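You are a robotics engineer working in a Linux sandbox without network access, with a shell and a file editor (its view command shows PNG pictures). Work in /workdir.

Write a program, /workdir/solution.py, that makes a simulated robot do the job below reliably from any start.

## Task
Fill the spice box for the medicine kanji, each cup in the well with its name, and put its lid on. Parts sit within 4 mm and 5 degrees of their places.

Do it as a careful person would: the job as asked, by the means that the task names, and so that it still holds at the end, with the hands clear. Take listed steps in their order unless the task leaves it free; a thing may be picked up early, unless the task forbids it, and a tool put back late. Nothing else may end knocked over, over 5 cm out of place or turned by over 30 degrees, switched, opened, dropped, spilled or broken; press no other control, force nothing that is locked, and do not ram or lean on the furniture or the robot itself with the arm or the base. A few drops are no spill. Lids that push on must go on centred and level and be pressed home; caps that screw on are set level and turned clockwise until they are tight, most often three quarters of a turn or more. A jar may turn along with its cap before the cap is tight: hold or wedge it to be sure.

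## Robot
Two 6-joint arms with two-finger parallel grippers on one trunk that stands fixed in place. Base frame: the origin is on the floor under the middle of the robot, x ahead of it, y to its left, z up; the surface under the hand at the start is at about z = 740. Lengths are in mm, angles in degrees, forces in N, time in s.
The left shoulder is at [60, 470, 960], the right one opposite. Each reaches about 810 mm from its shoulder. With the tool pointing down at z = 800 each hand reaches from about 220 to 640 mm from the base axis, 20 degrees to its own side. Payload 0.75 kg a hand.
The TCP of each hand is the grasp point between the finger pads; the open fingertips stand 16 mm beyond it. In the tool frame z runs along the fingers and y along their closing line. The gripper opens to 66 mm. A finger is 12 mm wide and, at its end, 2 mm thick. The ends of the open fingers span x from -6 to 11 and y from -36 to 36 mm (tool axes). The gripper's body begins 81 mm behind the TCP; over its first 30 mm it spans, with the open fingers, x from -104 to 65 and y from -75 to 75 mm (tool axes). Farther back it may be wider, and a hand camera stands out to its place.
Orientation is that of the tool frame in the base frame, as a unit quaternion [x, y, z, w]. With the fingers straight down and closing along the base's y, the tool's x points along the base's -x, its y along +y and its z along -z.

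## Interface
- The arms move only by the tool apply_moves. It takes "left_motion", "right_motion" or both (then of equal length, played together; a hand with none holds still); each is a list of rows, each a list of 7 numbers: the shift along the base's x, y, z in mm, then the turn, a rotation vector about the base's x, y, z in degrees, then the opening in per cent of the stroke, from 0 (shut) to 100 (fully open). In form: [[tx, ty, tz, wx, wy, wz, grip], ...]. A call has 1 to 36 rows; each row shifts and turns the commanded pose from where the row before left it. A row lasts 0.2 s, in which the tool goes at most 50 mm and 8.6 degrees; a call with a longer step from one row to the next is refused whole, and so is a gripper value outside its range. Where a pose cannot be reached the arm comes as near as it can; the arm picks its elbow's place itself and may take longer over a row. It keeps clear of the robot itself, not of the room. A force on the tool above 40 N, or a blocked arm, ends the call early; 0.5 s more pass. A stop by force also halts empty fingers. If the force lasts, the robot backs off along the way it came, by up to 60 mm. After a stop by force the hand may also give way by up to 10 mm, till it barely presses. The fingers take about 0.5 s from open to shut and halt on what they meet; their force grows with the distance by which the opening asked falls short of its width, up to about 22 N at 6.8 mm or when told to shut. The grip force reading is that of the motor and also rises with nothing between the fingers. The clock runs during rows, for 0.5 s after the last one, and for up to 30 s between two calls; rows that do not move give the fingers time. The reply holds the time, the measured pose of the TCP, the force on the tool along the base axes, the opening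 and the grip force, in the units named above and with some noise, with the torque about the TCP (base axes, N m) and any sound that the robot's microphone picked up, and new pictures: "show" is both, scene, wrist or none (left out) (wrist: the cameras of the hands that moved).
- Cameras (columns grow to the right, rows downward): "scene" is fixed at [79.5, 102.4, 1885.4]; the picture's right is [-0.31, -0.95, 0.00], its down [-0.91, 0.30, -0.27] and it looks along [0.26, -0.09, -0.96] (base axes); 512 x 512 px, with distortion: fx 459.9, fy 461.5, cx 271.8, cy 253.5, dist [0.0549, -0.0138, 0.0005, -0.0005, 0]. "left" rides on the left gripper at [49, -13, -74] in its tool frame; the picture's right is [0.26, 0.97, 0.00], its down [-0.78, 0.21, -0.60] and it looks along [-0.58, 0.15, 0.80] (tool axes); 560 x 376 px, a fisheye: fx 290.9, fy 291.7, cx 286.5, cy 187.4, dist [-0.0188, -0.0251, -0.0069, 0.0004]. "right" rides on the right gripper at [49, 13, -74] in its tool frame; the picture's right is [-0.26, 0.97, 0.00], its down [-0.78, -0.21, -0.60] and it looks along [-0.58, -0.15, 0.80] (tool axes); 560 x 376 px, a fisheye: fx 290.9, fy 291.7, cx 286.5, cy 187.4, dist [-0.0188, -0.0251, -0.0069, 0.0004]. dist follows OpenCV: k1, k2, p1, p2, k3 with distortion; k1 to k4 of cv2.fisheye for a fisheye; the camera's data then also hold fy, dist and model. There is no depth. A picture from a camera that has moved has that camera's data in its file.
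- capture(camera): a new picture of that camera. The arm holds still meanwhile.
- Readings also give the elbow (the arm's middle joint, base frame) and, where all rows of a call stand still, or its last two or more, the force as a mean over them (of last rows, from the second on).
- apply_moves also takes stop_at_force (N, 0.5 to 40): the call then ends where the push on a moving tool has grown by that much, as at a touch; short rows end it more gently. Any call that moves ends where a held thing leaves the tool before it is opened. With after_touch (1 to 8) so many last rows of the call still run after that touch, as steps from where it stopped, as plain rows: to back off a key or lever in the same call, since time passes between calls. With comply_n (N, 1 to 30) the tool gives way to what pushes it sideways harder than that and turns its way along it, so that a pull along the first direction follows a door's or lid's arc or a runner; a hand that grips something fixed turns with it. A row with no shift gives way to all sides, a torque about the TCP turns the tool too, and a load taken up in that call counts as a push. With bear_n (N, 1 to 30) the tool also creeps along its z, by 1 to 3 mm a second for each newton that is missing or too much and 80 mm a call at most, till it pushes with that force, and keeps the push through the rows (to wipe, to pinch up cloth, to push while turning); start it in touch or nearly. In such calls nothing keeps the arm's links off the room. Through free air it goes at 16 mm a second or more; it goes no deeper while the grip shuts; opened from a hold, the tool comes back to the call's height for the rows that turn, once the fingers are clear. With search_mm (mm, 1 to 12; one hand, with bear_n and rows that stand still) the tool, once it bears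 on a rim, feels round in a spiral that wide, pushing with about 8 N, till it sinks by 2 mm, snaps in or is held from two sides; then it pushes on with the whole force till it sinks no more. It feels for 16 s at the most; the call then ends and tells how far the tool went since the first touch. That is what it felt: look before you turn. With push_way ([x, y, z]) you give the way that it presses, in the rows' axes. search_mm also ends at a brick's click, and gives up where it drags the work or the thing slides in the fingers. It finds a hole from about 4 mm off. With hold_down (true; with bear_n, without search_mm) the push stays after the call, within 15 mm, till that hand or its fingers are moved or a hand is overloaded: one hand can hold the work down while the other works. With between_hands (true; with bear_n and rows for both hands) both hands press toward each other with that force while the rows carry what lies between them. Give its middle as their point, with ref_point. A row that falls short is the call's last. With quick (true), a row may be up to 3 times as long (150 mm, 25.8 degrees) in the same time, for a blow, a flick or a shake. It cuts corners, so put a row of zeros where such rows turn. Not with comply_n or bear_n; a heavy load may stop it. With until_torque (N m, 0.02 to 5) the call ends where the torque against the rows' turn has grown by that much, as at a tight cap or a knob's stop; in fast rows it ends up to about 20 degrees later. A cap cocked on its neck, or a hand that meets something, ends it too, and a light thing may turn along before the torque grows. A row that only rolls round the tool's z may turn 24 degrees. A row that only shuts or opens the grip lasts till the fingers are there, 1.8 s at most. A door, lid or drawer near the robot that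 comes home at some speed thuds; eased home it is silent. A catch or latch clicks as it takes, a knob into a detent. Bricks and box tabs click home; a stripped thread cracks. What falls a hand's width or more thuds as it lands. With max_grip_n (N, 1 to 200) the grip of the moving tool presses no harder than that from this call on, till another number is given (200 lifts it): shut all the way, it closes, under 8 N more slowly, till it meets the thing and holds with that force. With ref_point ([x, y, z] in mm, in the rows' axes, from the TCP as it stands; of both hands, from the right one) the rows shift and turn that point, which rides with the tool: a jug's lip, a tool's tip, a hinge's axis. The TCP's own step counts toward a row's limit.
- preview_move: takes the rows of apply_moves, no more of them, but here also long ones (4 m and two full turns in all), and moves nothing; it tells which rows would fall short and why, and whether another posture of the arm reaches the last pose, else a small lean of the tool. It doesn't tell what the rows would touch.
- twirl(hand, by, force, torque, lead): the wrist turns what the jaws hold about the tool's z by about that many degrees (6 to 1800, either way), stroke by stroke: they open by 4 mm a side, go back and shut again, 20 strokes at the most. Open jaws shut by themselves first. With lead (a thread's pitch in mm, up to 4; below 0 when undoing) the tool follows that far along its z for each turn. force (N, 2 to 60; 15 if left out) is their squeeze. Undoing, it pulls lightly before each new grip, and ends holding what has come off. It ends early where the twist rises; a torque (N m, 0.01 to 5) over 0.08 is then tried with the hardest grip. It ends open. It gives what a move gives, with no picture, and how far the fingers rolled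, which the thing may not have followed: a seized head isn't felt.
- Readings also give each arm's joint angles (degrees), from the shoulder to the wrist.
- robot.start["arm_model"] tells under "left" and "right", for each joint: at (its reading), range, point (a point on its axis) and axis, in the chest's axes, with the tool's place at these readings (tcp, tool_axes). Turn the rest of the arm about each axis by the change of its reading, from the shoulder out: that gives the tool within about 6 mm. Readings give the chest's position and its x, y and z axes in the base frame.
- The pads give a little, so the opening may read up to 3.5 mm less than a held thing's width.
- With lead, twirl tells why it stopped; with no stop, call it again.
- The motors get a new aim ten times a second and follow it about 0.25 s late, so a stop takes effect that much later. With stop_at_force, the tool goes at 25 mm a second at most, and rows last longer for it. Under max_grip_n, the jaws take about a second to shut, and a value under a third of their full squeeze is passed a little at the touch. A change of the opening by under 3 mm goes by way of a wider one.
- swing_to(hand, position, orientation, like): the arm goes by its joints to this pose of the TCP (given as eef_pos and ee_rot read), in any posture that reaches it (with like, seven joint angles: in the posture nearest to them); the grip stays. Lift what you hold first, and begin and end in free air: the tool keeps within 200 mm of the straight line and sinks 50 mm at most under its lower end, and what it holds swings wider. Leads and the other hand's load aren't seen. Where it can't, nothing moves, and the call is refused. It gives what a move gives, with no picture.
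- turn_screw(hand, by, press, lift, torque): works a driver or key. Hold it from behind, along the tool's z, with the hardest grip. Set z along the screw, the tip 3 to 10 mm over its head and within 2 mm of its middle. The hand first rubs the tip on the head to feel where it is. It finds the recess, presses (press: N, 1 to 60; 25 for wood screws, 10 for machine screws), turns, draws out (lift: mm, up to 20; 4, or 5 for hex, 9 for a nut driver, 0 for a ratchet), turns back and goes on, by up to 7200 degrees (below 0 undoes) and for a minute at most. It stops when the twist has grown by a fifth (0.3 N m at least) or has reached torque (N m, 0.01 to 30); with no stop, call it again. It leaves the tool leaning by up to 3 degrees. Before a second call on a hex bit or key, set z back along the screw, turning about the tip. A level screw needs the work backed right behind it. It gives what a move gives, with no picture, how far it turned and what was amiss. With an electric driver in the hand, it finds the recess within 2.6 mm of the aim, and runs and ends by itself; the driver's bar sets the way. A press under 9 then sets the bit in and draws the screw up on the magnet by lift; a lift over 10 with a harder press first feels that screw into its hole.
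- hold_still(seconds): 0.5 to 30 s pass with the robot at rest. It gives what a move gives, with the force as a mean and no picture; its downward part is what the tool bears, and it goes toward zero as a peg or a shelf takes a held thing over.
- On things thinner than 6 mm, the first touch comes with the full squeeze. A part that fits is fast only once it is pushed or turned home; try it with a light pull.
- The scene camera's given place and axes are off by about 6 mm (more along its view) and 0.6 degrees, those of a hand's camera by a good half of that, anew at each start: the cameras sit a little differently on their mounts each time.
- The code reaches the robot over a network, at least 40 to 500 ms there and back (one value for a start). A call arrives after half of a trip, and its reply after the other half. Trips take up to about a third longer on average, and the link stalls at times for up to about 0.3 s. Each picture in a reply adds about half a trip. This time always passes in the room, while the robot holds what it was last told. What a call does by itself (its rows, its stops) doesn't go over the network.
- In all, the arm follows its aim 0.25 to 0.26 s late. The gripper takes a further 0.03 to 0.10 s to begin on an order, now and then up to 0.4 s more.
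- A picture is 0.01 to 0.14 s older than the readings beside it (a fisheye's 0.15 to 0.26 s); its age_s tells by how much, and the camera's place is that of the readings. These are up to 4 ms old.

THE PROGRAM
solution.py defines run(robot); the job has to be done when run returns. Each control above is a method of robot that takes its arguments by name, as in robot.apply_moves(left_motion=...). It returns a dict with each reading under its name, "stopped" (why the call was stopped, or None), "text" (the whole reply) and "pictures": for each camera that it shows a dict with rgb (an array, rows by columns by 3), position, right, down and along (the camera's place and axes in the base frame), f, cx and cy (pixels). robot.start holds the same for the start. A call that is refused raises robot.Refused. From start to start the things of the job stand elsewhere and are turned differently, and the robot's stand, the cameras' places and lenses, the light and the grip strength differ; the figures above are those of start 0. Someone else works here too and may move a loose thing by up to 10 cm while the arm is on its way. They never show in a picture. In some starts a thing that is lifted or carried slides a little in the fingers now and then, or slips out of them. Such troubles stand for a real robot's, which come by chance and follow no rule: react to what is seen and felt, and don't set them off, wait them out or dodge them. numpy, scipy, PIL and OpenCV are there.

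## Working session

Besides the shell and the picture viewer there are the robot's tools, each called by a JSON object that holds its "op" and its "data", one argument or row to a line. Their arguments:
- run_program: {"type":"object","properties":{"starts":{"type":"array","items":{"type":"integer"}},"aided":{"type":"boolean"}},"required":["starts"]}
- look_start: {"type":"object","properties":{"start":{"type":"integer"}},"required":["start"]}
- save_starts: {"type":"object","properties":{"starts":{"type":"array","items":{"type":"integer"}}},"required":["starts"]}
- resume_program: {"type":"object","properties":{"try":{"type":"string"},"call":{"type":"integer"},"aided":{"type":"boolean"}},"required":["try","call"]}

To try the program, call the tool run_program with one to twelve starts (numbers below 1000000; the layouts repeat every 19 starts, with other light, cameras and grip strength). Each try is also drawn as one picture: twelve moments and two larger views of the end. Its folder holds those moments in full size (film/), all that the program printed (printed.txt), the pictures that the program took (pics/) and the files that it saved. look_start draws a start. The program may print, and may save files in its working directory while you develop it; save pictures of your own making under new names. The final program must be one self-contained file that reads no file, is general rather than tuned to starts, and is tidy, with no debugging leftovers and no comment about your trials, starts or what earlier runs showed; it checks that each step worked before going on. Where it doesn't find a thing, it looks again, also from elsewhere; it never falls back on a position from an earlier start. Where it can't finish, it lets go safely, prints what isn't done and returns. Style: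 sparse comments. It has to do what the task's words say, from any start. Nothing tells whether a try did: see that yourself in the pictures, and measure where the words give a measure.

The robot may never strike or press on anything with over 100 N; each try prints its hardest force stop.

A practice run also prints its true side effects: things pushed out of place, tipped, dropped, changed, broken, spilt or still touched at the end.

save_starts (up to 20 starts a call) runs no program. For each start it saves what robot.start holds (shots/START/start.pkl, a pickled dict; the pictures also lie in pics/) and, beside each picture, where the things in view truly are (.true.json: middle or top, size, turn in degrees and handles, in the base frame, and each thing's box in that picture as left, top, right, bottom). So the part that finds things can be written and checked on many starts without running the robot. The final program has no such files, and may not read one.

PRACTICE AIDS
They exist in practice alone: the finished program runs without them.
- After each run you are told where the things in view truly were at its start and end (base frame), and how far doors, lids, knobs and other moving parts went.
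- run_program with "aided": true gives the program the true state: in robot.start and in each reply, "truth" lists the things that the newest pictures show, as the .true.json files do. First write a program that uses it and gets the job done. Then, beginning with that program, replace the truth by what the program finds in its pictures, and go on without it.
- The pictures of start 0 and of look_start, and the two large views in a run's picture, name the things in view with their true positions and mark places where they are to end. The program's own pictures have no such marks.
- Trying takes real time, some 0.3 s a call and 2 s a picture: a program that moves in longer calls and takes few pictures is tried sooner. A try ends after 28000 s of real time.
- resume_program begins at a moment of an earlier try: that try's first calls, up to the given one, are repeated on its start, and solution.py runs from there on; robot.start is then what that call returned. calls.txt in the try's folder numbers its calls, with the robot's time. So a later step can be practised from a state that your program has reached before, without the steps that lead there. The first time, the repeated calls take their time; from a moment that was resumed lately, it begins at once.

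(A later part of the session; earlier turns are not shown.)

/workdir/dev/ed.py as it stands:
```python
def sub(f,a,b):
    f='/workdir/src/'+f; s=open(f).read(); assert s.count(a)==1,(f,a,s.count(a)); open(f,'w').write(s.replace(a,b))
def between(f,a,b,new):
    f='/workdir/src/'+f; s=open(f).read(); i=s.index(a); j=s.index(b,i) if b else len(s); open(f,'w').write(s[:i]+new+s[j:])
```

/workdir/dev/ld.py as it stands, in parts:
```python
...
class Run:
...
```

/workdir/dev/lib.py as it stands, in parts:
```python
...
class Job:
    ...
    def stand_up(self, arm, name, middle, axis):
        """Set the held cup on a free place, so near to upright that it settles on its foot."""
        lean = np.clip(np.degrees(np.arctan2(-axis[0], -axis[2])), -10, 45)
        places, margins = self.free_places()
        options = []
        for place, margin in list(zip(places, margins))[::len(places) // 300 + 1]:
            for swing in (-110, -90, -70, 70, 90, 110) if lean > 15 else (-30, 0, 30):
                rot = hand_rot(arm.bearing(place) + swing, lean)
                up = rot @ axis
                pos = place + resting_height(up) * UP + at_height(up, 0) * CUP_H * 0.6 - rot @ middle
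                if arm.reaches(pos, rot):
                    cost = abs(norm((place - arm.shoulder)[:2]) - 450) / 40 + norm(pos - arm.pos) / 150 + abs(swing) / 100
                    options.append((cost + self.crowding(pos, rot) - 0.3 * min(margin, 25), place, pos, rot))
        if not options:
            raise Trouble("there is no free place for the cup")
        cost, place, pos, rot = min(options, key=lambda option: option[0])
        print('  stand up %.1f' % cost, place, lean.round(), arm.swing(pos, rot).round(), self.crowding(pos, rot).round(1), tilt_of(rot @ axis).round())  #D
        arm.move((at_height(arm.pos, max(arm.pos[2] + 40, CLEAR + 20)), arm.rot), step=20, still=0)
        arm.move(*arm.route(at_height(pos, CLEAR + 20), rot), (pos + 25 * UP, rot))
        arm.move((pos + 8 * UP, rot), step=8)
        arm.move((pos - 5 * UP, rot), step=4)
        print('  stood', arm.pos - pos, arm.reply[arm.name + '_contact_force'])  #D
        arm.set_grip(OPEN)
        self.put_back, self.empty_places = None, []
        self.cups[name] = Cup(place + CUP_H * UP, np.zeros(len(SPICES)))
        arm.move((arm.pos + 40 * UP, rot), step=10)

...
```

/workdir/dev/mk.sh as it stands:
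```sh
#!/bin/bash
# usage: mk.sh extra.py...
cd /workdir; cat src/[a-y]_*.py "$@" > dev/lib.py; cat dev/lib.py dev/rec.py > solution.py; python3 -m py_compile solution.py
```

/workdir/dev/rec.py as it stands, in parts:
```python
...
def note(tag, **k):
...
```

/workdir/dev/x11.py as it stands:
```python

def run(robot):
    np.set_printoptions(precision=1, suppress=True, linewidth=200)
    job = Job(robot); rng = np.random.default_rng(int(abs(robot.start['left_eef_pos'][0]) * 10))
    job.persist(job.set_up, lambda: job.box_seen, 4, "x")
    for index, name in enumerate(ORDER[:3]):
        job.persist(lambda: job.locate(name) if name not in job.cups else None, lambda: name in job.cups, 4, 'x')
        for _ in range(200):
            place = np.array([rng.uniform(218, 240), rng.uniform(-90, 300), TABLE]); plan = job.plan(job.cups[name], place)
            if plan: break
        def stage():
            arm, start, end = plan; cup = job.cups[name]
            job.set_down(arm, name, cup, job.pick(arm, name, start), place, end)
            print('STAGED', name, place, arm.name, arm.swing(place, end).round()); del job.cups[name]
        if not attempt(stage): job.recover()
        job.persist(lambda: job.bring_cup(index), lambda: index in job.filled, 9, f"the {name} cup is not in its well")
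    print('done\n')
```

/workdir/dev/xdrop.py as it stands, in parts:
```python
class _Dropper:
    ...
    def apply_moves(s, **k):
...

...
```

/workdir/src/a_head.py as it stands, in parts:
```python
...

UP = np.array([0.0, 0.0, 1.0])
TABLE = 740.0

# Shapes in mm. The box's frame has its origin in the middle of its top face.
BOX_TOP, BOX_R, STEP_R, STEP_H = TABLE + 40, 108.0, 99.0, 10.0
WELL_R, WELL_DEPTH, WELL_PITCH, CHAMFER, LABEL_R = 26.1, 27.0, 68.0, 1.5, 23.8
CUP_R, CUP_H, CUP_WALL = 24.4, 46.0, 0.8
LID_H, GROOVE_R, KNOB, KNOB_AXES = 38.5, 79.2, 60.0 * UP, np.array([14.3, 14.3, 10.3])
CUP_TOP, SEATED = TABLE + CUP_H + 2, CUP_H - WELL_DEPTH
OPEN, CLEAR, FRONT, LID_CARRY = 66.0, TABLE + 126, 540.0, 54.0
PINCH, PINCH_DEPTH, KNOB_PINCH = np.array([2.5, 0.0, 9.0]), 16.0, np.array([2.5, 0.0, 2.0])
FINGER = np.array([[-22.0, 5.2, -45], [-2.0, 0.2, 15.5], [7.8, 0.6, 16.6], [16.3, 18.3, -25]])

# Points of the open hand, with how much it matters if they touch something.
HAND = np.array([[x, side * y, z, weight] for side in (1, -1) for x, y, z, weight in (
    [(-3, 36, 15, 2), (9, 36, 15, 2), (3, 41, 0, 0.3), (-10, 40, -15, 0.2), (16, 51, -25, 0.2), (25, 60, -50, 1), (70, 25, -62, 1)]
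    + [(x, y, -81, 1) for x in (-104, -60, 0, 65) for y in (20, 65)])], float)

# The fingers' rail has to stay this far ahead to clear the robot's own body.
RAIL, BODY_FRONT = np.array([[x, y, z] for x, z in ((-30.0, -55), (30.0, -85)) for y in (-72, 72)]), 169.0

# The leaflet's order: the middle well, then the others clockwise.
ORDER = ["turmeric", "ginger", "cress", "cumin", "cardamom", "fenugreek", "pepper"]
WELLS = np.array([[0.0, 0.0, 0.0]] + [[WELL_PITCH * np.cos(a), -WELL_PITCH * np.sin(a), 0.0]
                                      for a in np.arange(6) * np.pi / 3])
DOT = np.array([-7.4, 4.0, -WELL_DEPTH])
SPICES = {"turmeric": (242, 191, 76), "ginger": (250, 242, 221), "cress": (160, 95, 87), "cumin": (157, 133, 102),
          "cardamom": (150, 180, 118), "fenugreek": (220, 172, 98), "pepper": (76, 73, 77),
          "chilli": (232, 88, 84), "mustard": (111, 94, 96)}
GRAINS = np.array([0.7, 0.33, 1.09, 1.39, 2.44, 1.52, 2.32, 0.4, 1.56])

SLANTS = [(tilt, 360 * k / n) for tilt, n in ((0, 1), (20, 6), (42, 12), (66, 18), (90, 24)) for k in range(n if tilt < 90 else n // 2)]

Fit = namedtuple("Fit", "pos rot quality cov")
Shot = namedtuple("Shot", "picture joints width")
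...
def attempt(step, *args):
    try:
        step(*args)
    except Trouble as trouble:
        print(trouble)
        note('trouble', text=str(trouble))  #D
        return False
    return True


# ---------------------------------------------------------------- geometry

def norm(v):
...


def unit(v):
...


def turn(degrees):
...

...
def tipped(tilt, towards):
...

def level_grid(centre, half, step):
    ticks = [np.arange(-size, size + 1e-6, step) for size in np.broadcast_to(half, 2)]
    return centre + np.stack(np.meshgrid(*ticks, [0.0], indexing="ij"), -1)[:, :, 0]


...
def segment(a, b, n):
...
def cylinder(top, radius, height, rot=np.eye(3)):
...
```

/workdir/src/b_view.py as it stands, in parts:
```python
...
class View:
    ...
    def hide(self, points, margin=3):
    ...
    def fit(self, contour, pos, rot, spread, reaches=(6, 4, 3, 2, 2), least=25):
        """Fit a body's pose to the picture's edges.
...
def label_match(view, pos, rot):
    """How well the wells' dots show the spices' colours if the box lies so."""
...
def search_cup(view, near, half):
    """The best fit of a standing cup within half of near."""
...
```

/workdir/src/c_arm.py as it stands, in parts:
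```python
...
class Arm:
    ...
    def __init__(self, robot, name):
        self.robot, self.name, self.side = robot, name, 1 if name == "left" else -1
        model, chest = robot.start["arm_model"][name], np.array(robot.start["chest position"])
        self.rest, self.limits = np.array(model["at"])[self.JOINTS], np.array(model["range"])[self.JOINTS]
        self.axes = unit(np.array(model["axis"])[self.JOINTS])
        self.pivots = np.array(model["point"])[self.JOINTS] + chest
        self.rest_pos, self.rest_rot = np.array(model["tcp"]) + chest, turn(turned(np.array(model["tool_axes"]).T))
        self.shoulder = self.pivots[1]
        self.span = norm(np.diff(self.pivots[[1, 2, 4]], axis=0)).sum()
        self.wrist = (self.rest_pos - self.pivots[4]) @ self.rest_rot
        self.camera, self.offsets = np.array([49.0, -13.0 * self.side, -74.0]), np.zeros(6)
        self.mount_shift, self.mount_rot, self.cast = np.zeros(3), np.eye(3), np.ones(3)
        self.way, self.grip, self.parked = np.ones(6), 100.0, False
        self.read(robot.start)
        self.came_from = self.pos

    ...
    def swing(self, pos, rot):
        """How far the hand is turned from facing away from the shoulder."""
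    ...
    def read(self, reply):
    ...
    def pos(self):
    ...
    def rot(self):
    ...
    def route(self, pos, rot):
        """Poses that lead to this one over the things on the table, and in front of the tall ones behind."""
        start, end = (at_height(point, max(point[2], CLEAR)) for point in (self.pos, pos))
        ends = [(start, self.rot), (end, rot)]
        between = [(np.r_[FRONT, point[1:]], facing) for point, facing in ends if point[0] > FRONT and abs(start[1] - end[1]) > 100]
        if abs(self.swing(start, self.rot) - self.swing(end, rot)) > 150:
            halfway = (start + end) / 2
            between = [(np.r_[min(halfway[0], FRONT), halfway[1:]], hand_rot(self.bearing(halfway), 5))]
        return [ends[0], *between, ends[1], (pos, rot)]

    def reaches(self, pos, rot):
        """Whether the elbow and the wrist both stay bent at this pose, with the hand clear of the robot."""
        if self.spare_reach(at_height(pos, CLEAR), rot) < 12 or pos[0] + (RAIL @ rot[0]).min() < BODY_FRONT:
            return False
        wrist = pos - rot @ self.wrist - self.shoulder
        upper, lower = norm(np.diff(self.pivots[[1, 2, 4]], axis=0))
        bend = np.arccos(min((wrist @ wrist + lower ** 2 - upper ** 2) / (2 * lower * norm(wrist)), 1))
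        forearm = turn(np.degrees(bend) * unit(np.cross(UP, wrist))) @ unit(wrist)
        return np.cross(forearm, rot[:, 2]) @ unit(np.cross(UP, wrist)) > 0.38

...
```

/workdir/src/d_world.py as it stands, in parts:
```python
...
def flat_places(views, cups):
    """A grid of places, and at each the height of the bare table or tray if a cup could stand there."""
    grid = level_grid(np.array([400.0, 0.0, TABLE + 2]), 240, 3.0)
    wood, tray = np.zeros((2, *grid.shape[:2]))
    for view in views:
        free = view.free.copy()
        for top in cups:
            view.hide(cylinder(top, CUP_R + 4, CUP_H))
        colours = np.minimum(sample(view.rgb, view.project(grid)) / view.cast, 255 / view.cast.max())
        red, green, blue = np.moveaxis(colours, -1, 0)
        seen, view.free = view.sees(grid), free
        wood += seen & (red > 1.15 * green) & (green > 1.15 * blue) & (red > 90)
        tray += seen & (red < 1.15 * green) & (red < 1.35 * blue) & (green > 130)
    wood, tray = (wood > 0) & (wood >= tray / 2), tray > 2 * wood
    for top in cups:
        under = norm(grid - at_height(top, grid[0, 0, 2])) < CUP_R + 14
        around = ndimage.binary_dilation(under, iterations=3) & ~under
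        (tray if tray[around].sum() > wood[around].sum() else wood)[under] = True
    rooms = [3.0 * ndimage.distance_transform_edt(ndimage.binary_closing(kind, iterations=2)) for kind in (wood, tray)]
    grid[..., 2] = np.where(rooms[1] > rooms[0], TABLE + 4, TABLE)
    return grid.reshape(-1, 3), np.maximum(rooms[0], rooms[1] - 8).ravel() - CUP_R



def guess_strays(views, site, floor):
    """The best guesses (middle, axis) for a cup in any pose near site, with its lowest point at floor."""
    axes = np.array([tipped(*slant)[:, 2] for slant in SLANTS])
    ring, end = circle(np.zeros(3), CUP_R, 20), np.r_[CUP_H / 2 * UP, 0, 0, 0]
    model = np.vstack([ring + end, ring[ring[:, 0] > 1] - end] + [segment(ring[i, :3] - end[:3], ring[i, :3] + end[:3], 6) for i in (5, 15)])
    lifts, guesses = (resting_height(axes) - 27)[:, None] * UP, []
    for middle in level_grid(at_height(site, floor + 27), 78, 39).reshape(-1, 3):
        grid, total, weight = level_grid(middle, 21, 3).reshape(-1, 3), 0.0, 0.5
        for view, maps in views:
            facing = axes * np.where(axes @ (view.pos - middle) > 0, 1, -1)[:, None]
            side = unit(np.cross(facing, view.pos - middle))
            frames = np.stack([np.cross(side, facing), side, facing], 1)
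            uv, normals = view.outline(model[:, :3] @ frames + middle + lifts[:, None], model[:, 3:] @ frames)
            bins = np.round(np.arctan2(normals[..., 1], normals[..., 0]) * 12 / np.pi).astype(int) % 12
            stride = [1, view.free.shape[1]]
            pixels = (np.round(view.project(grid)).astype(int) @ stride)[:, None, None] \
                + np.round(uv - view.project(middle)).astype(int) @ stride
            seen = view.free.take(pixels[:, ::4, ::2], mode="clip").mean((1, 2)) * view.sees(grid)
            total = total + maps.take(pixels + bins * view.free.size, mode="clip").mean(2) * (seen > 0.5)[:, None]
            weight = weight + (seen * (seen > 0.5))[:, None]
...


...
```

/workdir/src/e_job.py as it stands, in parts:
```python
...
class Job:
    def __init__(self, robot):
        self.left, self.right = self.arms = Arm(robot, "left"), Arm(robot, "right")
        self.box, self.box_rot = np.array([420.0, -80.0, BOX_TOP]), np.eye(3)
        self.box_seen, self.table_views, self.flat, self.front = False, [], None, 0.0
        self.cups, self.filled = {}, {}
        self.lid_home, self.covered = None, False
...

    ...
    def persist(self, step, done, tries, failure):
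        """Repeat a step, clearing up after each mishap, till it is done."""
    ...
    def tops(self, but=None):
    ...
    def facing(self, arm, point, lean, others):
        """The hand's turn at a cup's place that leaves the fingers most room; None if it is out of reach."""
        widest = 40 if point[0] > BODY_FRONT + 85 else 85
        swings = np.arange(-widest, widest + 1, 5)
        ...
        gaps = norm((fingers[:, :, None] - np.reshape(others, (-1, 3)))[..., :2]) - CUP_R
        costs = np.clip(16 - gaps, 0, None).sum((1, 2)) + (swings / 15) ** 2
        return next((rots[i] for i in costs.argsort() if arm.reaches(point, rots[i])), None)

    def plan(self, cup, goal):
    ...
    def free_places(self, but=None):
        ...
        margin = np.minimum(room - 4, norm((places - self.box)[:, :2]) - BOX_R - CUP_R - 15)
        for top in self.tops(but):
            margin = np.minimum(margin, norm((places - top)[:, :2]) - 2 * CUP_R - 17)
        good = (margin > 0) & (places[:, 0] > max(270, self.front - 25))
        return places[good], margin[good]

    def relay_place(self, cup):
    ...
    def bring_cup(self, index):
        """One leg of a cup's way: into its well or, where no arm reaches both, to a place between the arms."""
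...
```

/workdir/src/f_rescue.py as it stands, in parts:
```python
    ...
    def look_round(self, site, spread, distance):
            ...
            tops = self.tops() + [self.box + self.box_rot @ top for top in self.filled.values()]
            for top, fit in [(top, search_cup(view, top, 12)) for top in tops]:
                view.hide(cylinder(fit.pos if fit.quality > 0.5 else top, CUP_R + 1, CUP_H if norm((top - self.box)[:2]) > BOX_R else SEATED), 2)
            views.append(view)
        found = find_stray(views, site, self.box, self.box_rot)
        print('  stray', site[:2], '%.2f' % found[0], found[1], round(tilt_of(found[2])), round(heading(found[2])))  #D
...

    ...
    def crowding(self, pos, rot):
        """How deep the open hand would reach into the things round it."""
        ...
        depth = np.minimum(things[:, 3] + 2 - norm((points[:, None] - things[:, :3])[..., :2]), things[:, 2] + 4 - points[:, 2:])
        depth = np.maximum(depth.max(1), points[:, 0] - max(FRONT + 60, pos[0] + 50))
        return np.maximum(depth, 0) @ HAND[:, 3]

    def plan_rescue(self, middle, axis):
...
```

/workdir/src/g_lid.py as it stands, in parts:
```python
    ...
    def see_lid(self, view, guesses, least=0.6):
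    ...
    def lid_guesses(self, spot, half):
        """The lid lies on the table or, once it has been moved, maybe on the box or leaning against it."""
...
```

View /workdir/v/a.png

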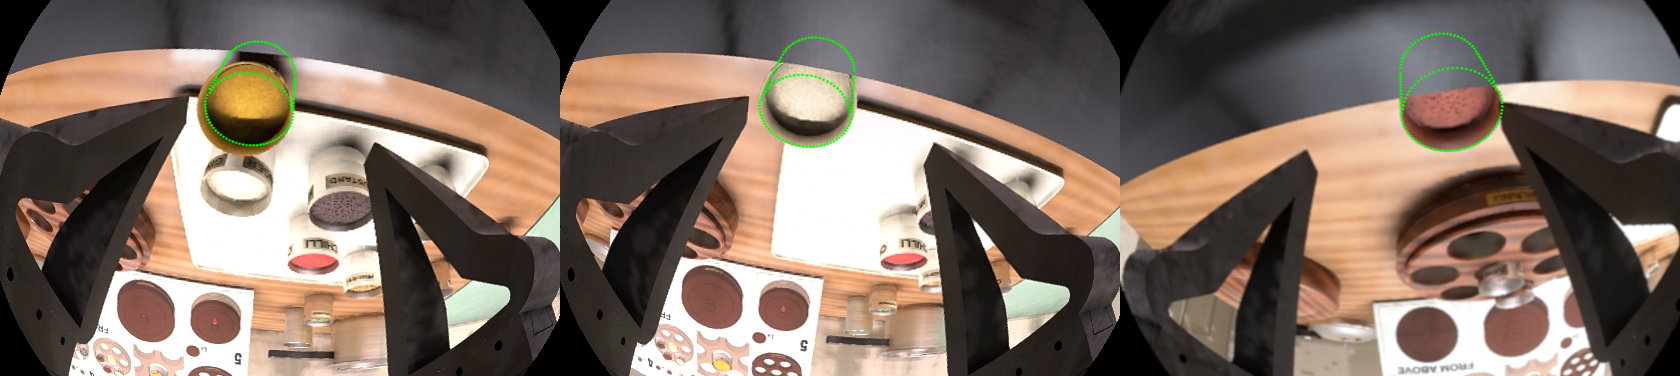

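```bash
cd /workdir && cat > dev/e1.py <<'EOF'
from ed import *
between('a_head.py',"# The fingers' rail","# The leaflet's order",'''# The fingers' rail and the camera have to stay ahead of the robot's own body.
RAIL = np.array([[x, y, z] for x, z, half in ((-30.0, -55, 72), (30.0, -85, 72), (75.0, -90, 15)) for y in (-half, half)])
BODY_FRONT = 169.0

''')
sub('a_head.py','''def level_grid(''','''def body_gap(pos, rot):
    return pos[0] + (RAIL @ rot[0]).min() - BODY_FRONT


def level_grid(''')
sub('c_arm.py','pos[0] + (RAIL @ rot[0]).min() < BODY_FRONT','body_gap(pos, rot) < 0')
sub('e_job.py','''        costs = np.clip(16 - gaps, 0, None).sum((1, 2)) + (swings / 15) ** 2
''','''        costs = np.clip(16 - gaps, 0, None).sum((1, 2)) + (swings / 15) ** 2
        costs += [3 * max(15 - body_gap(point, rot), 0) for rot in rots]
''')
sub('f_rescue.py','''        return np.maximum(depth, 0) @ HAND[:, 3]
''','''        return np.maximum(depth, 0) @ HAND[:, 3] + max(15 - body_gap(pos, rot), 0)
''')
sub('e_job.py','''        for top in self.tops(but):
            margin = np.minimum(margin, norm((places - top)[:, :2]) - 2 * CUP_R - 17)
        good = (margin > 0) & (places[:, 0] > max(270, self.front - 25))
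        return places[good], margin[good]
''','''        margin = np.minimum(margin, places[:, 0] - max(BODY_FRONT + 100, self.front - 25))
        for top in self.tops(but):
            margin = np.minimum(margin, norm((places - top)[:, :2]) - 2 * CUP_R - 17)
        return places[margin > 0], margin[margin > 0]
''')
EOF
python3 dev/e1.py && sed -i 's/rng.uniform(-90, 300), TABLE\]); plan/rng.uniform(-120, 90), TABLE]); plan/' dev/x11.py && bash dev/mk.sh dev/x11.py && cat > dev/u65.py <<'EOF'
from ld import *
R=Run('runs/034_start63')
job=Job.__new__(Job); job.arms=list(R.arms.values())
for a in job.arms:
  for y in(-150,-50,50,150,260,470):
    y*=a.side
    print(a.name[0],y,' | '.join('%d: '%x+','.join('%4s'%('.' if (r:=job.facing(a,np.array([x,y,788.]),ln,[])) is None else round(a.swing(np.array([x,y,788.]),r))) for ln in(0,12,21)) for x in(215,235,255,275,295)))
  break
EOF
python3 dev/u65.py
```

```text
l -150 215:    .,   .,   . | 235:    .,   .,   . | 255:    .,   ., -20 | 275:    .,   .,   0 | 295:    .,   .,   .
l -50 215:    ., -85, -85 | 235:  -85, -80, -70 | 255:   30, -20, -20 | 275:    0,   0,   0 | 295:    0,   0,   0
l 50 215:    .,   ., -85 | 235:  -85, -85, -75 | 255:   25, -25, -25 | 275:    0,   0, -15 | 295:    0,   0,   0
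l 150 215:    .,   ., -85 | 235:  -85, -85, -80 | 255:   20, -30,   . | 275:    0,   0,   . | 295:    0,   0,   .
l 260 215:    .,   .,   . | 235:    ., -85, -85 | 255:    5,   .,   . | 275:    0,   .,   . | 295:    0, -40,   .
l 470 215:    .,   .,   . | 235:    .,   .,   . | 255:  -35,   .,   . | 275:    0,   .,   . | 295:    0,   .,   .
```

```bash
cd /workdir && sed -i 's/BODY_FRONT + 85 else 85/BODY_FRONT + 90 else 110/' src/e_job.py && bash dev/mk.sh dev/x11.py && python3 dev/u65.py
```

```text
l -150 215:    .,   .,   . | 235:    .,   .,   . | 255:    .,   ., -20 | 275:    .,   .,   0 | 295:    .,   .,   .
l -50 215: -105, -95, -90 | 235:  -90, -80, -70 | 255:   30, -20, -20 | 275:    0,   0,   0 | 295:    0,   0,   0
l 50 215: -110,-100, -95 | 235:  -95, -85, -75 | 255:   25, -25, -25 | 275:    0,   0, -15 | 295:    0,   0,   0
l 150 215: -110,-105,-100 | 235: -100, -90, -80 | 255:   20, -30, -50 | 275:    0,   0,   . | 295:    0,   0,   .
l 260 215:    .,-110,-110 | 235: -110,-100, -95 | 255:    5, -50, -70 | 275:    0,   .,   . | 295:    0, -40,   .
l 470 215:    .,   .,   . | 235:    .,   .,   . | 255:  -35, -90, -90 | 275:    0,   .,   . | 295:    0,   .,   .
```

{"op": "run_program", "data": {
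  "starts": [63,77],
  "aided": true
}}

```text
start 63: the program ran to its end; ended at 243 s after 127 calls; force stops 0; side effects: none; picture: runs/035_start63/film.png
truly, at the start (base frame, mm): spice box middle [427.0, -9.0, 760.0], turned -98.0 degrees; turmeric cup middle [384.0, 195.0, 767.0], turned -96.0 degrees; cumin cup middle [308.0, 369.0, 767.0], turned -103.0 degrees; cress cup middle [482.0, 483.0, 763.0], turned -146.0 degrees; ginger cup middle [278.0, 212.0, 767.0], turned -31.0 degrees; pepper cup middle [383.0, 531.0, 763.0], turned 24.0 degrees; fenugreek cup middle [453.0, 355.0, 767.0], turned -175.0 degrees; cardamom cup middle [615.0, 336.0, 763.0], turned 25.0 degrees; spice box lid middle [480.0, -324.0, 775.0], turned 180.0 degrees; mustard cup middle [303.0, 284.0, 767.0], turned -96.0 degrees; chilli cup middle [388.0, 280.0, 767.0], turned -103.0 degrees; cream tray middle [388.0, 280.0, 745.0], turned -93.0 degrees; paste cup middle [697.0, 315.0, 776.0], turned -90.0 degrees; leaflet middle [687.0, 15.0, 873.0], turned -90.0 degrees
truly, at the end (base frame, mm): spice box middle [427.0, -9.0, 760.0], turned -98.0 degrees; turmeric cup middle [426.0, -9.0, 776.0], turned -108.0 degrees; cumin cup middle [307.0, 370.0, 767.0], turned -103.0 degrees; cress cup middle [482.0, -50.0, 776.0], turned -165.0 degrees; ginger cup middle [489.0, 17.0, 776.0], turned 4.0 degrees; pepper cup middle [383.0, 531.0, 763.0], turned 24.0 degrees; fenugreek cup middle [452.0, 355.0, 767.0], turned -175.0 degrees; cardamom cup middle [615.0, 336.0, 763.0], turned 25.0 degrees; spice box lid middle [480.0, -324.0, 775.0], turned 180.0 degrees; leaflet middle [687.0, 15.0, 873.0], turned -90.0 degrees; chilli cup middle [387.0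, 280.0, 767.0], turned -103.0 degrees; cream tray middle [387.0, 280.0, 745.0], turned -93.0 degrees; mustard cup middle [302.0, 285.0, 767.0], turned -96.0 degrees; paste cup middle [697.0, 315.0, 776.0], turned -90.0 degrees
done

start 77: the program ran to its end; ended at 275 s after 139 calls; force stops 0; side effects: none; picture: runs/035_start77/film.png
truly, at the start (base frame, mm): spice box middle [417.0, -83.0, 760.0], turned -100.0 degrees; turmeric cup middle [397.0, 115.0, 767.0], turned -93.0 degrees; cumin cup middle [366.0, 290.0, 767.0], turned 142.0 degrees; cress cup middle [482.0, 200.0, 767.0], turned -79.0 degrees; ginger cup middle [312.0, 115.0, 767.0], turned -86.0 degrees; pepper cup middle [501.0, 383.0, 763.0], turned 121.0 degrees; fenugreek cup middle [581.0, 219.0, 763.0], turned 172.0 degrees; cardamom cup middle [624.0, 337.0, 763.0], turned -115.0 degrees; spice box lid middle [386.0, -376.0, 775.0], turned -141.0 degrees; chilli cup middle [397.0, 200.0, 767.0], turned -100.0 degrees; mustard cup middle [312.0, 200.0, 767.0], turned -93.0 degrees; cream tray middle [397.0, 200.0, 745.0], turned -90.0 degrees; leaflet middle [670.0, -98.0, 873.0], turned -90.0 degrees; paste cup middle [697.0, 215.0, 776.0], turned -90.0 degrees
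truly, at the end (base frame, mm): spice box middle [417.0, -83.0, 760.0], turned -100.0 degrees; turmeric cup middle [416.0, -84.0, 776.0], turned 32.0 degrees; cumin cup middle [366.0, 290.0, 767.0], turned 142.0 degrees; cress cup middle [468.0, -126.0, 776.0], turned 22.0 degrees; ginger cup middle [481.0, -59.0, 776.0], turned -112.0 degrees; pepper cup middle [501.0, 383.0, 763.0], turned 121.0 degrees; fenugreek cup middle [581.0, 219.0, 763.0], turned 172.0 degrees; cardamom cup middle [624.0, 337.0, 763.0], turned -115.0 degrees; spice box lid middle [386.0, -376.0, 775.0], turned -141.0 degrees; leaflet middle [670.0, -98.0, 873.0], turned -90.0 degrees; mustard cup middle [312.0, 200.0, 767.0], turned -93.0 degrees; chilli cup middle [397.0, 200.0, 767.0], turned -100.0 degrees; cream tray middle [397.0, 200.0, 745.0], turned -90.0 degrees
done
```

```bash
cd /workdir && for s in 63 77; do echo "== $s"; grep -v '^  \(cup\|box\|held\|close\|width\|entry\|depth\|bottom\|seated\|again\|stray \[\)\|^cal\|^cups\|^box\|^[a-z]*$\|^ *[\^~]\|File\|^    ' runs/035_start$s/out.txt | cut -c1-110 | uniq | head -40 | tr '\n' ';' | tr -s ' '; echo; done; cat src/[a-y]_*.py | grep -v '#D$' > v/final.py; awk 'length>125{print FILENAME":"NR": "length}' v/final.py | tr '\n' ' '; python3 -m pyflakes v/final.py 2>&1 | head; wc -l v/final.py
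```

```text
== 63
 plan left 12; grasp [1.5 0.3 1.4]; set down [ 0.4 -0.2 -1.7];STAGED turmeric [234.4 43.4 740. ] left -85.0; plan left 12; grasp [-0.8 0.2 0.6]; plan left 12; grasp [0.2 0.2 0.5]; set down [ 0.9 -0.9 -1.8];STAGED ginger [239.8 15.5 740. ] left -80.0; plan left 15; grasp [-0.4 0.5 -0. ]; plan left 12;the cress cup is not where it was; plan left 27; grasp [ 0.5 -0.2 -0.2];
== 77
 plan left 12; grasp [-0.4 0.6 0.1]; set down [ 0.3 -1. -0.5];STAGED turmeric [225.4 70.7 740. ] left -95.0; plan right 12; grasp [ 1.5 -1. 1.9]; plan left 12; grasp [-0.6 0.3 -0.7];the left arm stopped in row 8 (left hand): the held thing left the tool; the commanded pose is now the measure; plan right 18; grasp [ 0.1 0.8 -0.9]; wiggled [ 0.6 -1. -6.7] [-2.6, -3.8, -0.5]; plan left 12; grasp [-0. -0.3 1.3]; set down [ 0.6 -1.1 0. ];STAGED cress [229.6 44.4 740. ] left -90.0; plan right 12; grasp [-0.4 0.7 -1.3];
v/final.py:26: 131 v/final.py:43: 136 v/final.py:582: 132 v/final.py:777: 141 v/final.py:951: 126 v/final.py:1221: 145 v/final.py:1249: 129 
python3.13: No module named pyflakes
1452 v/final.py
```

```bash
cd /workdir && cp dev/lib.py dev/lib035.py && cp -r src dev/src_v2 && awk 'length>120{print NR": "$0}' v/final.py
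```

```text
26:     [(-3, 36, 15, 2), (9, 36, 15, 2), (3, 41, 0, 0.3), (-10, 40, -15, 0.2), (16, 51, -25, 0.2), (25, 60, -50, 1), (70, 25, -62, 1)]
30: RAIL = np.array([[x, y, z] for x, z, half in ((-30.0, -55, 72), (30.0, -85, 72), (75.0, -90, 15)) for y in (-half, half)])
43: SLANTS = [(tilt, 360 * k / n) for tilt, n in ((0, 1), (20, 6), (42, 12), (66, 18), (90, 24)) for k in range(n if tilt < 90 else n // 2)]
335:     knob = (knob @ [across, np.cross(unit(sight), across), unit(sight)] * KNOB_AXES).reshape(-1, 6) + np.r_[KNOB, 0, 0, 0]
559:                 self.read(self.robot.apply_moves(**{self.name + "_motion": part}, show="none" if rows else show, **options))
582:         between = [(np.r_[FRONT, point[1:]], facing) for point, facing in ends if point[0] > FRONT and abs(start[1] - end[1]) > 100]
777:     model = np.vstack([ring + end, ring[ring[:, 0] > 1] - end] + [segment(ring[i, :3] - end[:3], ring[i, :3] + end[:3], 6) for i in (5, 15)])
806:     return np.array([(grain[:, band].sum(), seen[:, band].sum()) for band in (heights < -7, abs(heights) < 4, heights > 7)])
951:             fits = [(view, view.fit(box_edges, self.box, rot, [5] * 3 + [2] * 3, least=100)) for view in map(arm.view, shots)]
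956:             matches += [sum(label_match(view, fit.pos, fit.rot @ turn(UP * 60 * k)) for view, fit in fits) for k in range(6)]
1221:                 view.hide(cylinder(fit.pos if fit.quality > 0.5 else top, CUP_R + 1, CUP_H if norm((top - self.box)[:2]) > BOX_R else SEATED), 2)
1249:         depth = np.minimum(things[:, 3] + 2 - norm((points[:, None] - things[:, :3])[..., :2]), things[:, 2] + 4 - points[:, 2:])
1258:             swings, rolls = ([np.clip(towards, -160, 160)], range(-24, 25, 8)) if tilt > 8 else (range(-90, 91, 15), [0])
1311:                     cost = abs(norm((place - arm.shoulder)[:2]) - 450) / 40 + norm(pos - arm.pos) / 150 + abs(swing) / 100
1351:                 lid = self.see_lid(view, [(lid.pos, lid.rot, 20, 3)]) or self.see_lid(view, self.lid_guesses(lid.pos, 110))
1390:         """Lower the lid's rim to depth under place, or till it rests. Returns the hand's place with the rim at place."""
1446:             job.persist(lambda: job.bring_cup(index), lambda: index in job.filled, 12, f"the {name} cup is not in its well")
```

```bash
cd /workdir && cat > dev/e1.py <<'EOF'
from ed import *
between('a_head.py','UP = np.array','Fit = namedtuple','''UP = np.array([0.0, 0.0, 1.0])
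TABLE = 740.0

# Shapes in mm. The box's frame lies in the middle of its top face, a cup's in the middle of its mouth.
BOX_TOP, BOX_R, STEP_R, STEP_H = TABLE + 40, 108.0, 99.0, 10.0
WELL_R, WELL_DEPTH, WELL_PITCH, CHAMFER, LABEL_R = 26.1, 27.0, 68.0, 1.5, 23.8
CUP_R, CUP_H, CUP_WALL = 24.4, 46.0, 0.8
CUP_TOP, SEATED = TABLE + CUP_H + 2, CUP_H - WELL_DEPTH
LID_H, GROOVE_R, KNOB, KNOB_AXES = 38.5, 79.2, 60.0 * UP, np.array([14.3, 14.3, 10.3])

# Room to move: over the cups and the box, between the robot's body and the tall things at the back.
CLEAR, LID_CARRY, BODY_FRONT, BACK = TABLE + 126, 54.0, 169.0, 540.0

# The hand, in tool axes. HAND's last column is how much it matters if that point touches something.
OPEN, PINCH_DEPTH = 66.0, 16.0
PINCH, KNOB_PINCH = np.array([2.5, 0.0, 9.0]), np.array([2.5, 0.0, 2.0])
FINGER = np.array([[-22.0, 5.2, -45], [-2.0, 0.2, 15.5], [7.8, 0.6, 16.6], [16.3, 18.3, -25]])
RAIL = np.array([[x, y, z] for x, z, half in ((-30.0, -55, 72), (30.0, -85, 72), (75.0, -90, 15))
                 for y in (-half, half)])
HAND = np.array([[x, side * y, z, weight] for side in (1, -1) for x, y, z, weight in (
    (-3, 36, 15, 2), (9, 36, 15, 2), (3, 41, 0, 0.3), (-10, 40, -15, 0.2), (16, 51, -25, 0.2), (25, 60, -50, 1),
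    (70, 25, -62, 1), *[(x, y, -81, 1) for x in (-104, -60, 0, 65) for y in (20, 65)])], float)

# The leaflet's order: the middle well, then the others clockwise. Each label has a dot of its spice's colour.
ORDER = ["turmeric", "ginger", "cress", "cumin", "cardamom", "fenugreek", "pepper"]
WELLS = np.array([[0.0, 0.0, 0.0]] + [[WELL_PITCH * np.cos(a), -WELL_PITCH * np.sin(a), 0.0]
                                      for a in np.arange(6) * np.pi / 3])
DOT = np.array([-7.4, 4.0, -WELL_DEPTH])
SPICES = {"turmeric": (242, 191, 76), "ginger": (250, 242, 221), "cress": (160, 95, 87), "cumin": (157, 133, 102),
          "cardamom": (150, 180, 118), "fenugreek": (220, 172, 98), "pepper": (76, 73, 77),
          "chilli": (232, 88, 84), "mustard": (111, 94, 96)}
GRAINS = np.array([0.7, 0.33, 1.09, 1.39, 2.44, 1.52, 2.32, 0.4, 1.56])

''')
sub('c_arm.py','''        between = [(np.r_[FRONT, point[1:]], facing) for point, facing in ends if point[0] > FRONT and abs(start[1] - end[1]) > 100]
''','''        between = [(np.r_[BACK, point[1:]], facing) for point, facing in ends
                   if point[0] > BACK and abs(start[1] - end[1]) > 100]
''')
sub('c_arm.py','min(halfway[0], FRONT)','min(halfway[0], BACK)')
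sub('f_rescue.py','max(FRONT + 60','max(BACK + 60')
sub('b_view.py',"""\"\"\"A cup's rim; on the near side its inner edge shows. A cup's frame lies in the middle of its mouth.\"\"\"""","""\"\"\"A cup's rim; on the near side its inner edge shows.\"\"\"""")
sub('b_view.py','''    knob = (knob @ [across, np.cross(unit(sight), across), unit(sight)] * KNOB_AXES).reshape(-1, 6) + np.r_[KNOB, 0, 0, 0]
''','''    frame = np.array([across, np.cross(unit(sight), across), unit(sight)])
    knob = (knob @ frame * KNOB_AXES).reshape(-1, 6) + np.r_[KNOB, 0, 0, 0]
''')
sub('c_arm.py','''            try:
                self.read(self.robot.apply_moves(**{self.name + "_motion": part}, show="none" if rows else show, **options))
''','''            options.update({self.name + "_motion": part, "show": "none" if rows else show})
            try:
                self.read(self.robot.apply_moves(**options))
''')
sub('d_world.py','''    axes = np.array([tipped(*slant)[:, 2] for slant in SLANTS])
''','''    axes = np.array([tipped(tilt, way)[:, 2] for tilt, ways, step in (
        (0, 1, 1), (20, 360, 60), (42, 360, 30), (66, 360, 20), (90, 180, 15)) for way in range(0, ways, step)])
''')
sub('d_world.py','''    model = np.vstack([ring + end, ring[ring[:, 0] > 1] - end] + [segment(ring[i, :3] - end[:3], ring[i, :3] + end[:3], 6) for i in (5, 15)])
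''','''    sides = [segment(point - end[:3], point + end[:3], 6) for point in ring[[5, 15], :3]]
    model = np.vstack([ring + end, ring[ring[:, 0] > 1] - end] + sides)
''')
sub('d_world.py','''    return np.array([(grain[:, band].sum(), seen[:, band].sum()) for band in (heights < -7, abs(heights) < 4, heights > 7)])
''','''    bands = heights < -7, abs(heights) < 4, heights > 7
    return np.array([(grain[:, band].sum(), seen[:, band].sum()) for band in bands])
''')
sub('e_job.py','''            fits = [(view, view.fit(box_edges, self.box, rot, [5] * 3 + [2] * 3, least=100)) for view in map(arm.view, shots)]
''','''            fits = [(view, view.fit(box_edges, self.box, rot, [5] * 3 + [2] * 3, least=100))
                    for view in map(arm.view, shots)]
''')
sub('e_job.py','''            matches += [sum(label_match(view, fit.pos, fit.rot @ turn(UP * 60 * k)) for view, fit in fits) for k in range(6)]
''','''            for view, fit in fits:
                matches += [label_match(view, fit.pos, fit.rot @ turn(UP * 60 * k)) for k in range(6)]
''')
sub('f_rescue.py','''            for top, fit in [(top, search_cup(view, top, 12)) for top in tops]:
                view.hide(cylinder(fit.pos if fit.quality > 0.5 else top, CUP_R + 1, CUP_H if norm((top - self.box)[:2]) > BOX_R else SEATED), 2)
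''','''            for top, fit in [(top, search_cup(view, top, 12)) for top in tops]:
                height = CUP_H if norm((top - self.box)[:2]) > BOX_R else SEATED
                view.hide(cylinder(fit.pos if fit.quality > 0.5 else top, CUP_R + 1, height), 2)
''')
sub('f_rescue.py','''        depth = np.minimum(things[:, 3] + 2 - norm((points[:, None] - things[:, :3])[..., :2]), things[:, 2] + 4 - points[:, 2:])
''','''        gaps = points[:, None] - things[:, :3]
        depth = np.minimum(things[:, 3] + 2 - norm(gaps[..., :2]), 4 - gaps[..., 2])
''')
sub('f_rescue.py','''            swings, rolls = ([np.clip(towards, -160, 160)], range(-24, 25, 8)) if tilt > 8 else (range(-90, 91, 15), [0])
''','''            swings = [np.clip(towards, -160, 160)] if tilt > 8 else range(-105, 106, 15)
            rolls = range(-24, 25, 8) if tilt > 8 else [0]
''')
sub('f_rescue.py','''                    cost = abs(norm((place - arm.shoulder)[:2]) - 450) / 40 + norm(pos - arm.pos) / 150 + abs(swing) / 100
                    options.append((cost + self.crowding(pos, rot) - 0.3 * min(margin, 25), place, pos, rot))
''','''                    cost = abs(norm((place - arm.shoulder)[:2]) - 450) / 40 + norm(pos - arm.pos) / 150
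                    cost += abs(swing) / 100 + self.crowding(pos, rot) - 0.3 * min(margin, 25)
                    options.append((cost, place, pos, rot))
''')
sub('g_lid.py','''                lid = self.see_lid(view, [(lid.pos, lid.rot, 20, 3)]) or self.see_lid(view, self.lid_guesses(lid.pos, 110))
''','''                lid = (self.see_lid(view, [(lid.pos, lid.rot, 20, 3)])
                       or self.see_lid(view, self.lid_guesses(lid.pos, 110)))
''')
sub('g_lid.py','''Lower the lid's rim to depth under place, or till it rests. Returns the hand's place with the rim at place.''','''Lower the lid's rim to depth under place, or till it rests. Returns the hand's place for depth 0.''')
sub('h_run.py','''            job.persist(lambda: job.bring_cup(index), lambda: index in job.filled, 12, f"the {name} cup is not in its well")
''','''            job.persist(lambda: job.bring_cup(index), lambda: index in job.filled, 12,
                        f"the {name} cup is not in its well")
''')
sub('e_job.py','''                return True
        del self.filled[index]
        return False
''','''                return True
            del self.filled[index]
        return False
''')
sub('e_job.py','''        self.box, self.box_rot = np.array([420.0, -80.0, BOX_TOP]), np.eye(3)
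''','''        # Till the box has been seen, this is only where to look first.
        self.box, self.box_rot = np.array([420.0, -80.0, BOX_TOP]), np.eye(3)
''')
sub('d_world.py','''"""A grid of places, and at each the height of the bare table or tray if a cup could stand there."""''','''"""A grid of places on the table or the tray, and how much bare room a cup would have round it at each."""''')
EOF
python3 dev/e1.py && cat > dev/final.py <<'EOF'
import glob,re,ast,builtins
text=''.join(open(f).read() for f in sorted(glob.glob('/workdir/src/[a-y]_*.py')))
text=''.join(l for l in text.splitlines(True) if not l.rstrip().endswith('#D'))
text=re.sub(r'\n+(# -{20,} [^\n]*)\n+',r'\n\n\n\1\n\n',text)
text=re.sub(r'\n{4,}','\n\n\n',text)
open('/workdir/v/final.py','w').write(text)
tree=ast.parse(text)
print('long',[(i+1,len(l)) for i,l in enumerate(text.split('\n')) if len(l)>120])
loads={n.id for n in ast.walk(tree) if isinstance(n,ast.Name) and isinstance(n.ctx,ast.Load)}|{n.attr for n in ast.walk(tree) if isinstance(n,ast.Attribute) and isinstance(n.ctx,ast.Load)}
defs={n.name for n in ast.walk(tree) if isinstance(n,(ast.FunctionDef,ast.ClassDef))}|{n.id for n in ast.walk(tree) if isinstance(n,ast.Name) and isinstance(n.ctx,ast.Store)}|{n.attr for n in ast.walk(tree) if isinstance(n,ast.Attribute) and isinstance(n.ctx,ast.Store)}|{a.asname or a.name for n in ast.walk(tree) if isinstance(n,(ast.Import,ast.ImportFrom)) for a in n.names}
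args={a.arg for n in ast.walk(tree) if isinstance(n,ast.arguments) for a in n.args+n.kwonlyargs+[x for x in(n.vararg,n.kwarg) if x]}
print('unused',defs-loads)
print('undefined',{n.id for n in ast.walk(tree) if isinstance(n,ast.Name) and isinstance(n.ctx,ast.Load)}-defs-args-set(dir(builtins))-{h.name for h in ast.walk(tree) if isinstance(h,ast.ExceptHandler)})
for f in ast.walk(tree):
    if isinstance(f,ast.FunctionDef):
        st={n.id for n in ast.walk(f) if isinstance(n,ast.Name) and isinstance(n.ctx,ast.Store)}|{a.arg for a in f.args.args}; ld={n.id for n in ast.walk(f) if isinstance(n,ast.Name) and isinstance(n.ctx,ast.Load)}
        if st-ld-{'_','self'}: print(f.name,'unused locals',st-ld)
print([l.strip() for l in text.split('\n') if 'print(' in l or 'note(' in l or 'truth' in l])
EOF
python3 dev/final.py
```

```text
long []
unused {'run', '__init__', 'limits', '_'}
undefined set()
['print(trouble)', 'print("The box is filled and its lid is on.")', 'print(f"Stopped: {reason}. Not in place: {\', \'.join(left)}.")']
```

```bash
cd /workdir && cat > dev/e1.py <<'EOF'
from ed import *
sub('c_arm.py','''        self.rest, self.limits = np.array(model["at"])[self.JOINTS], np.array(model["range"])[self.JOINTS]
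        self.axes = unit(np.array(model["axis"])[self.JOINTS])
''','''        self.rest, self.axes = np.array(model["at"])[self.JOINTS], unit(np.array(model["axis"])[self.JOINTS])
''')
sub('f_rescue.py','cost, place, pos, rot = min(','_, place, pos, rot = min(')
sub('f_rescue.py',"'  stand up %.1f' % cost,","'  stand up',")
EOF
python3 dev/e1.py && python3 dev/final.py && bash dev/mk.sh && cp dev/lib.py dev/lib036.py && cp v/final.py solution.py && python3 -m py_compile solution.py && md5sum solution.py
```

```text
long []
unused {'_', '__init__', 'run'}
undefined set()
['print(trouble)', 'print("The box is filled and its lid is on.")', 'print(f"Stopped: {reason}. Not in place: {\', \'.join(left)}.")']
f2d606d65a44db4ac1e97f814434310a  solution.py
```

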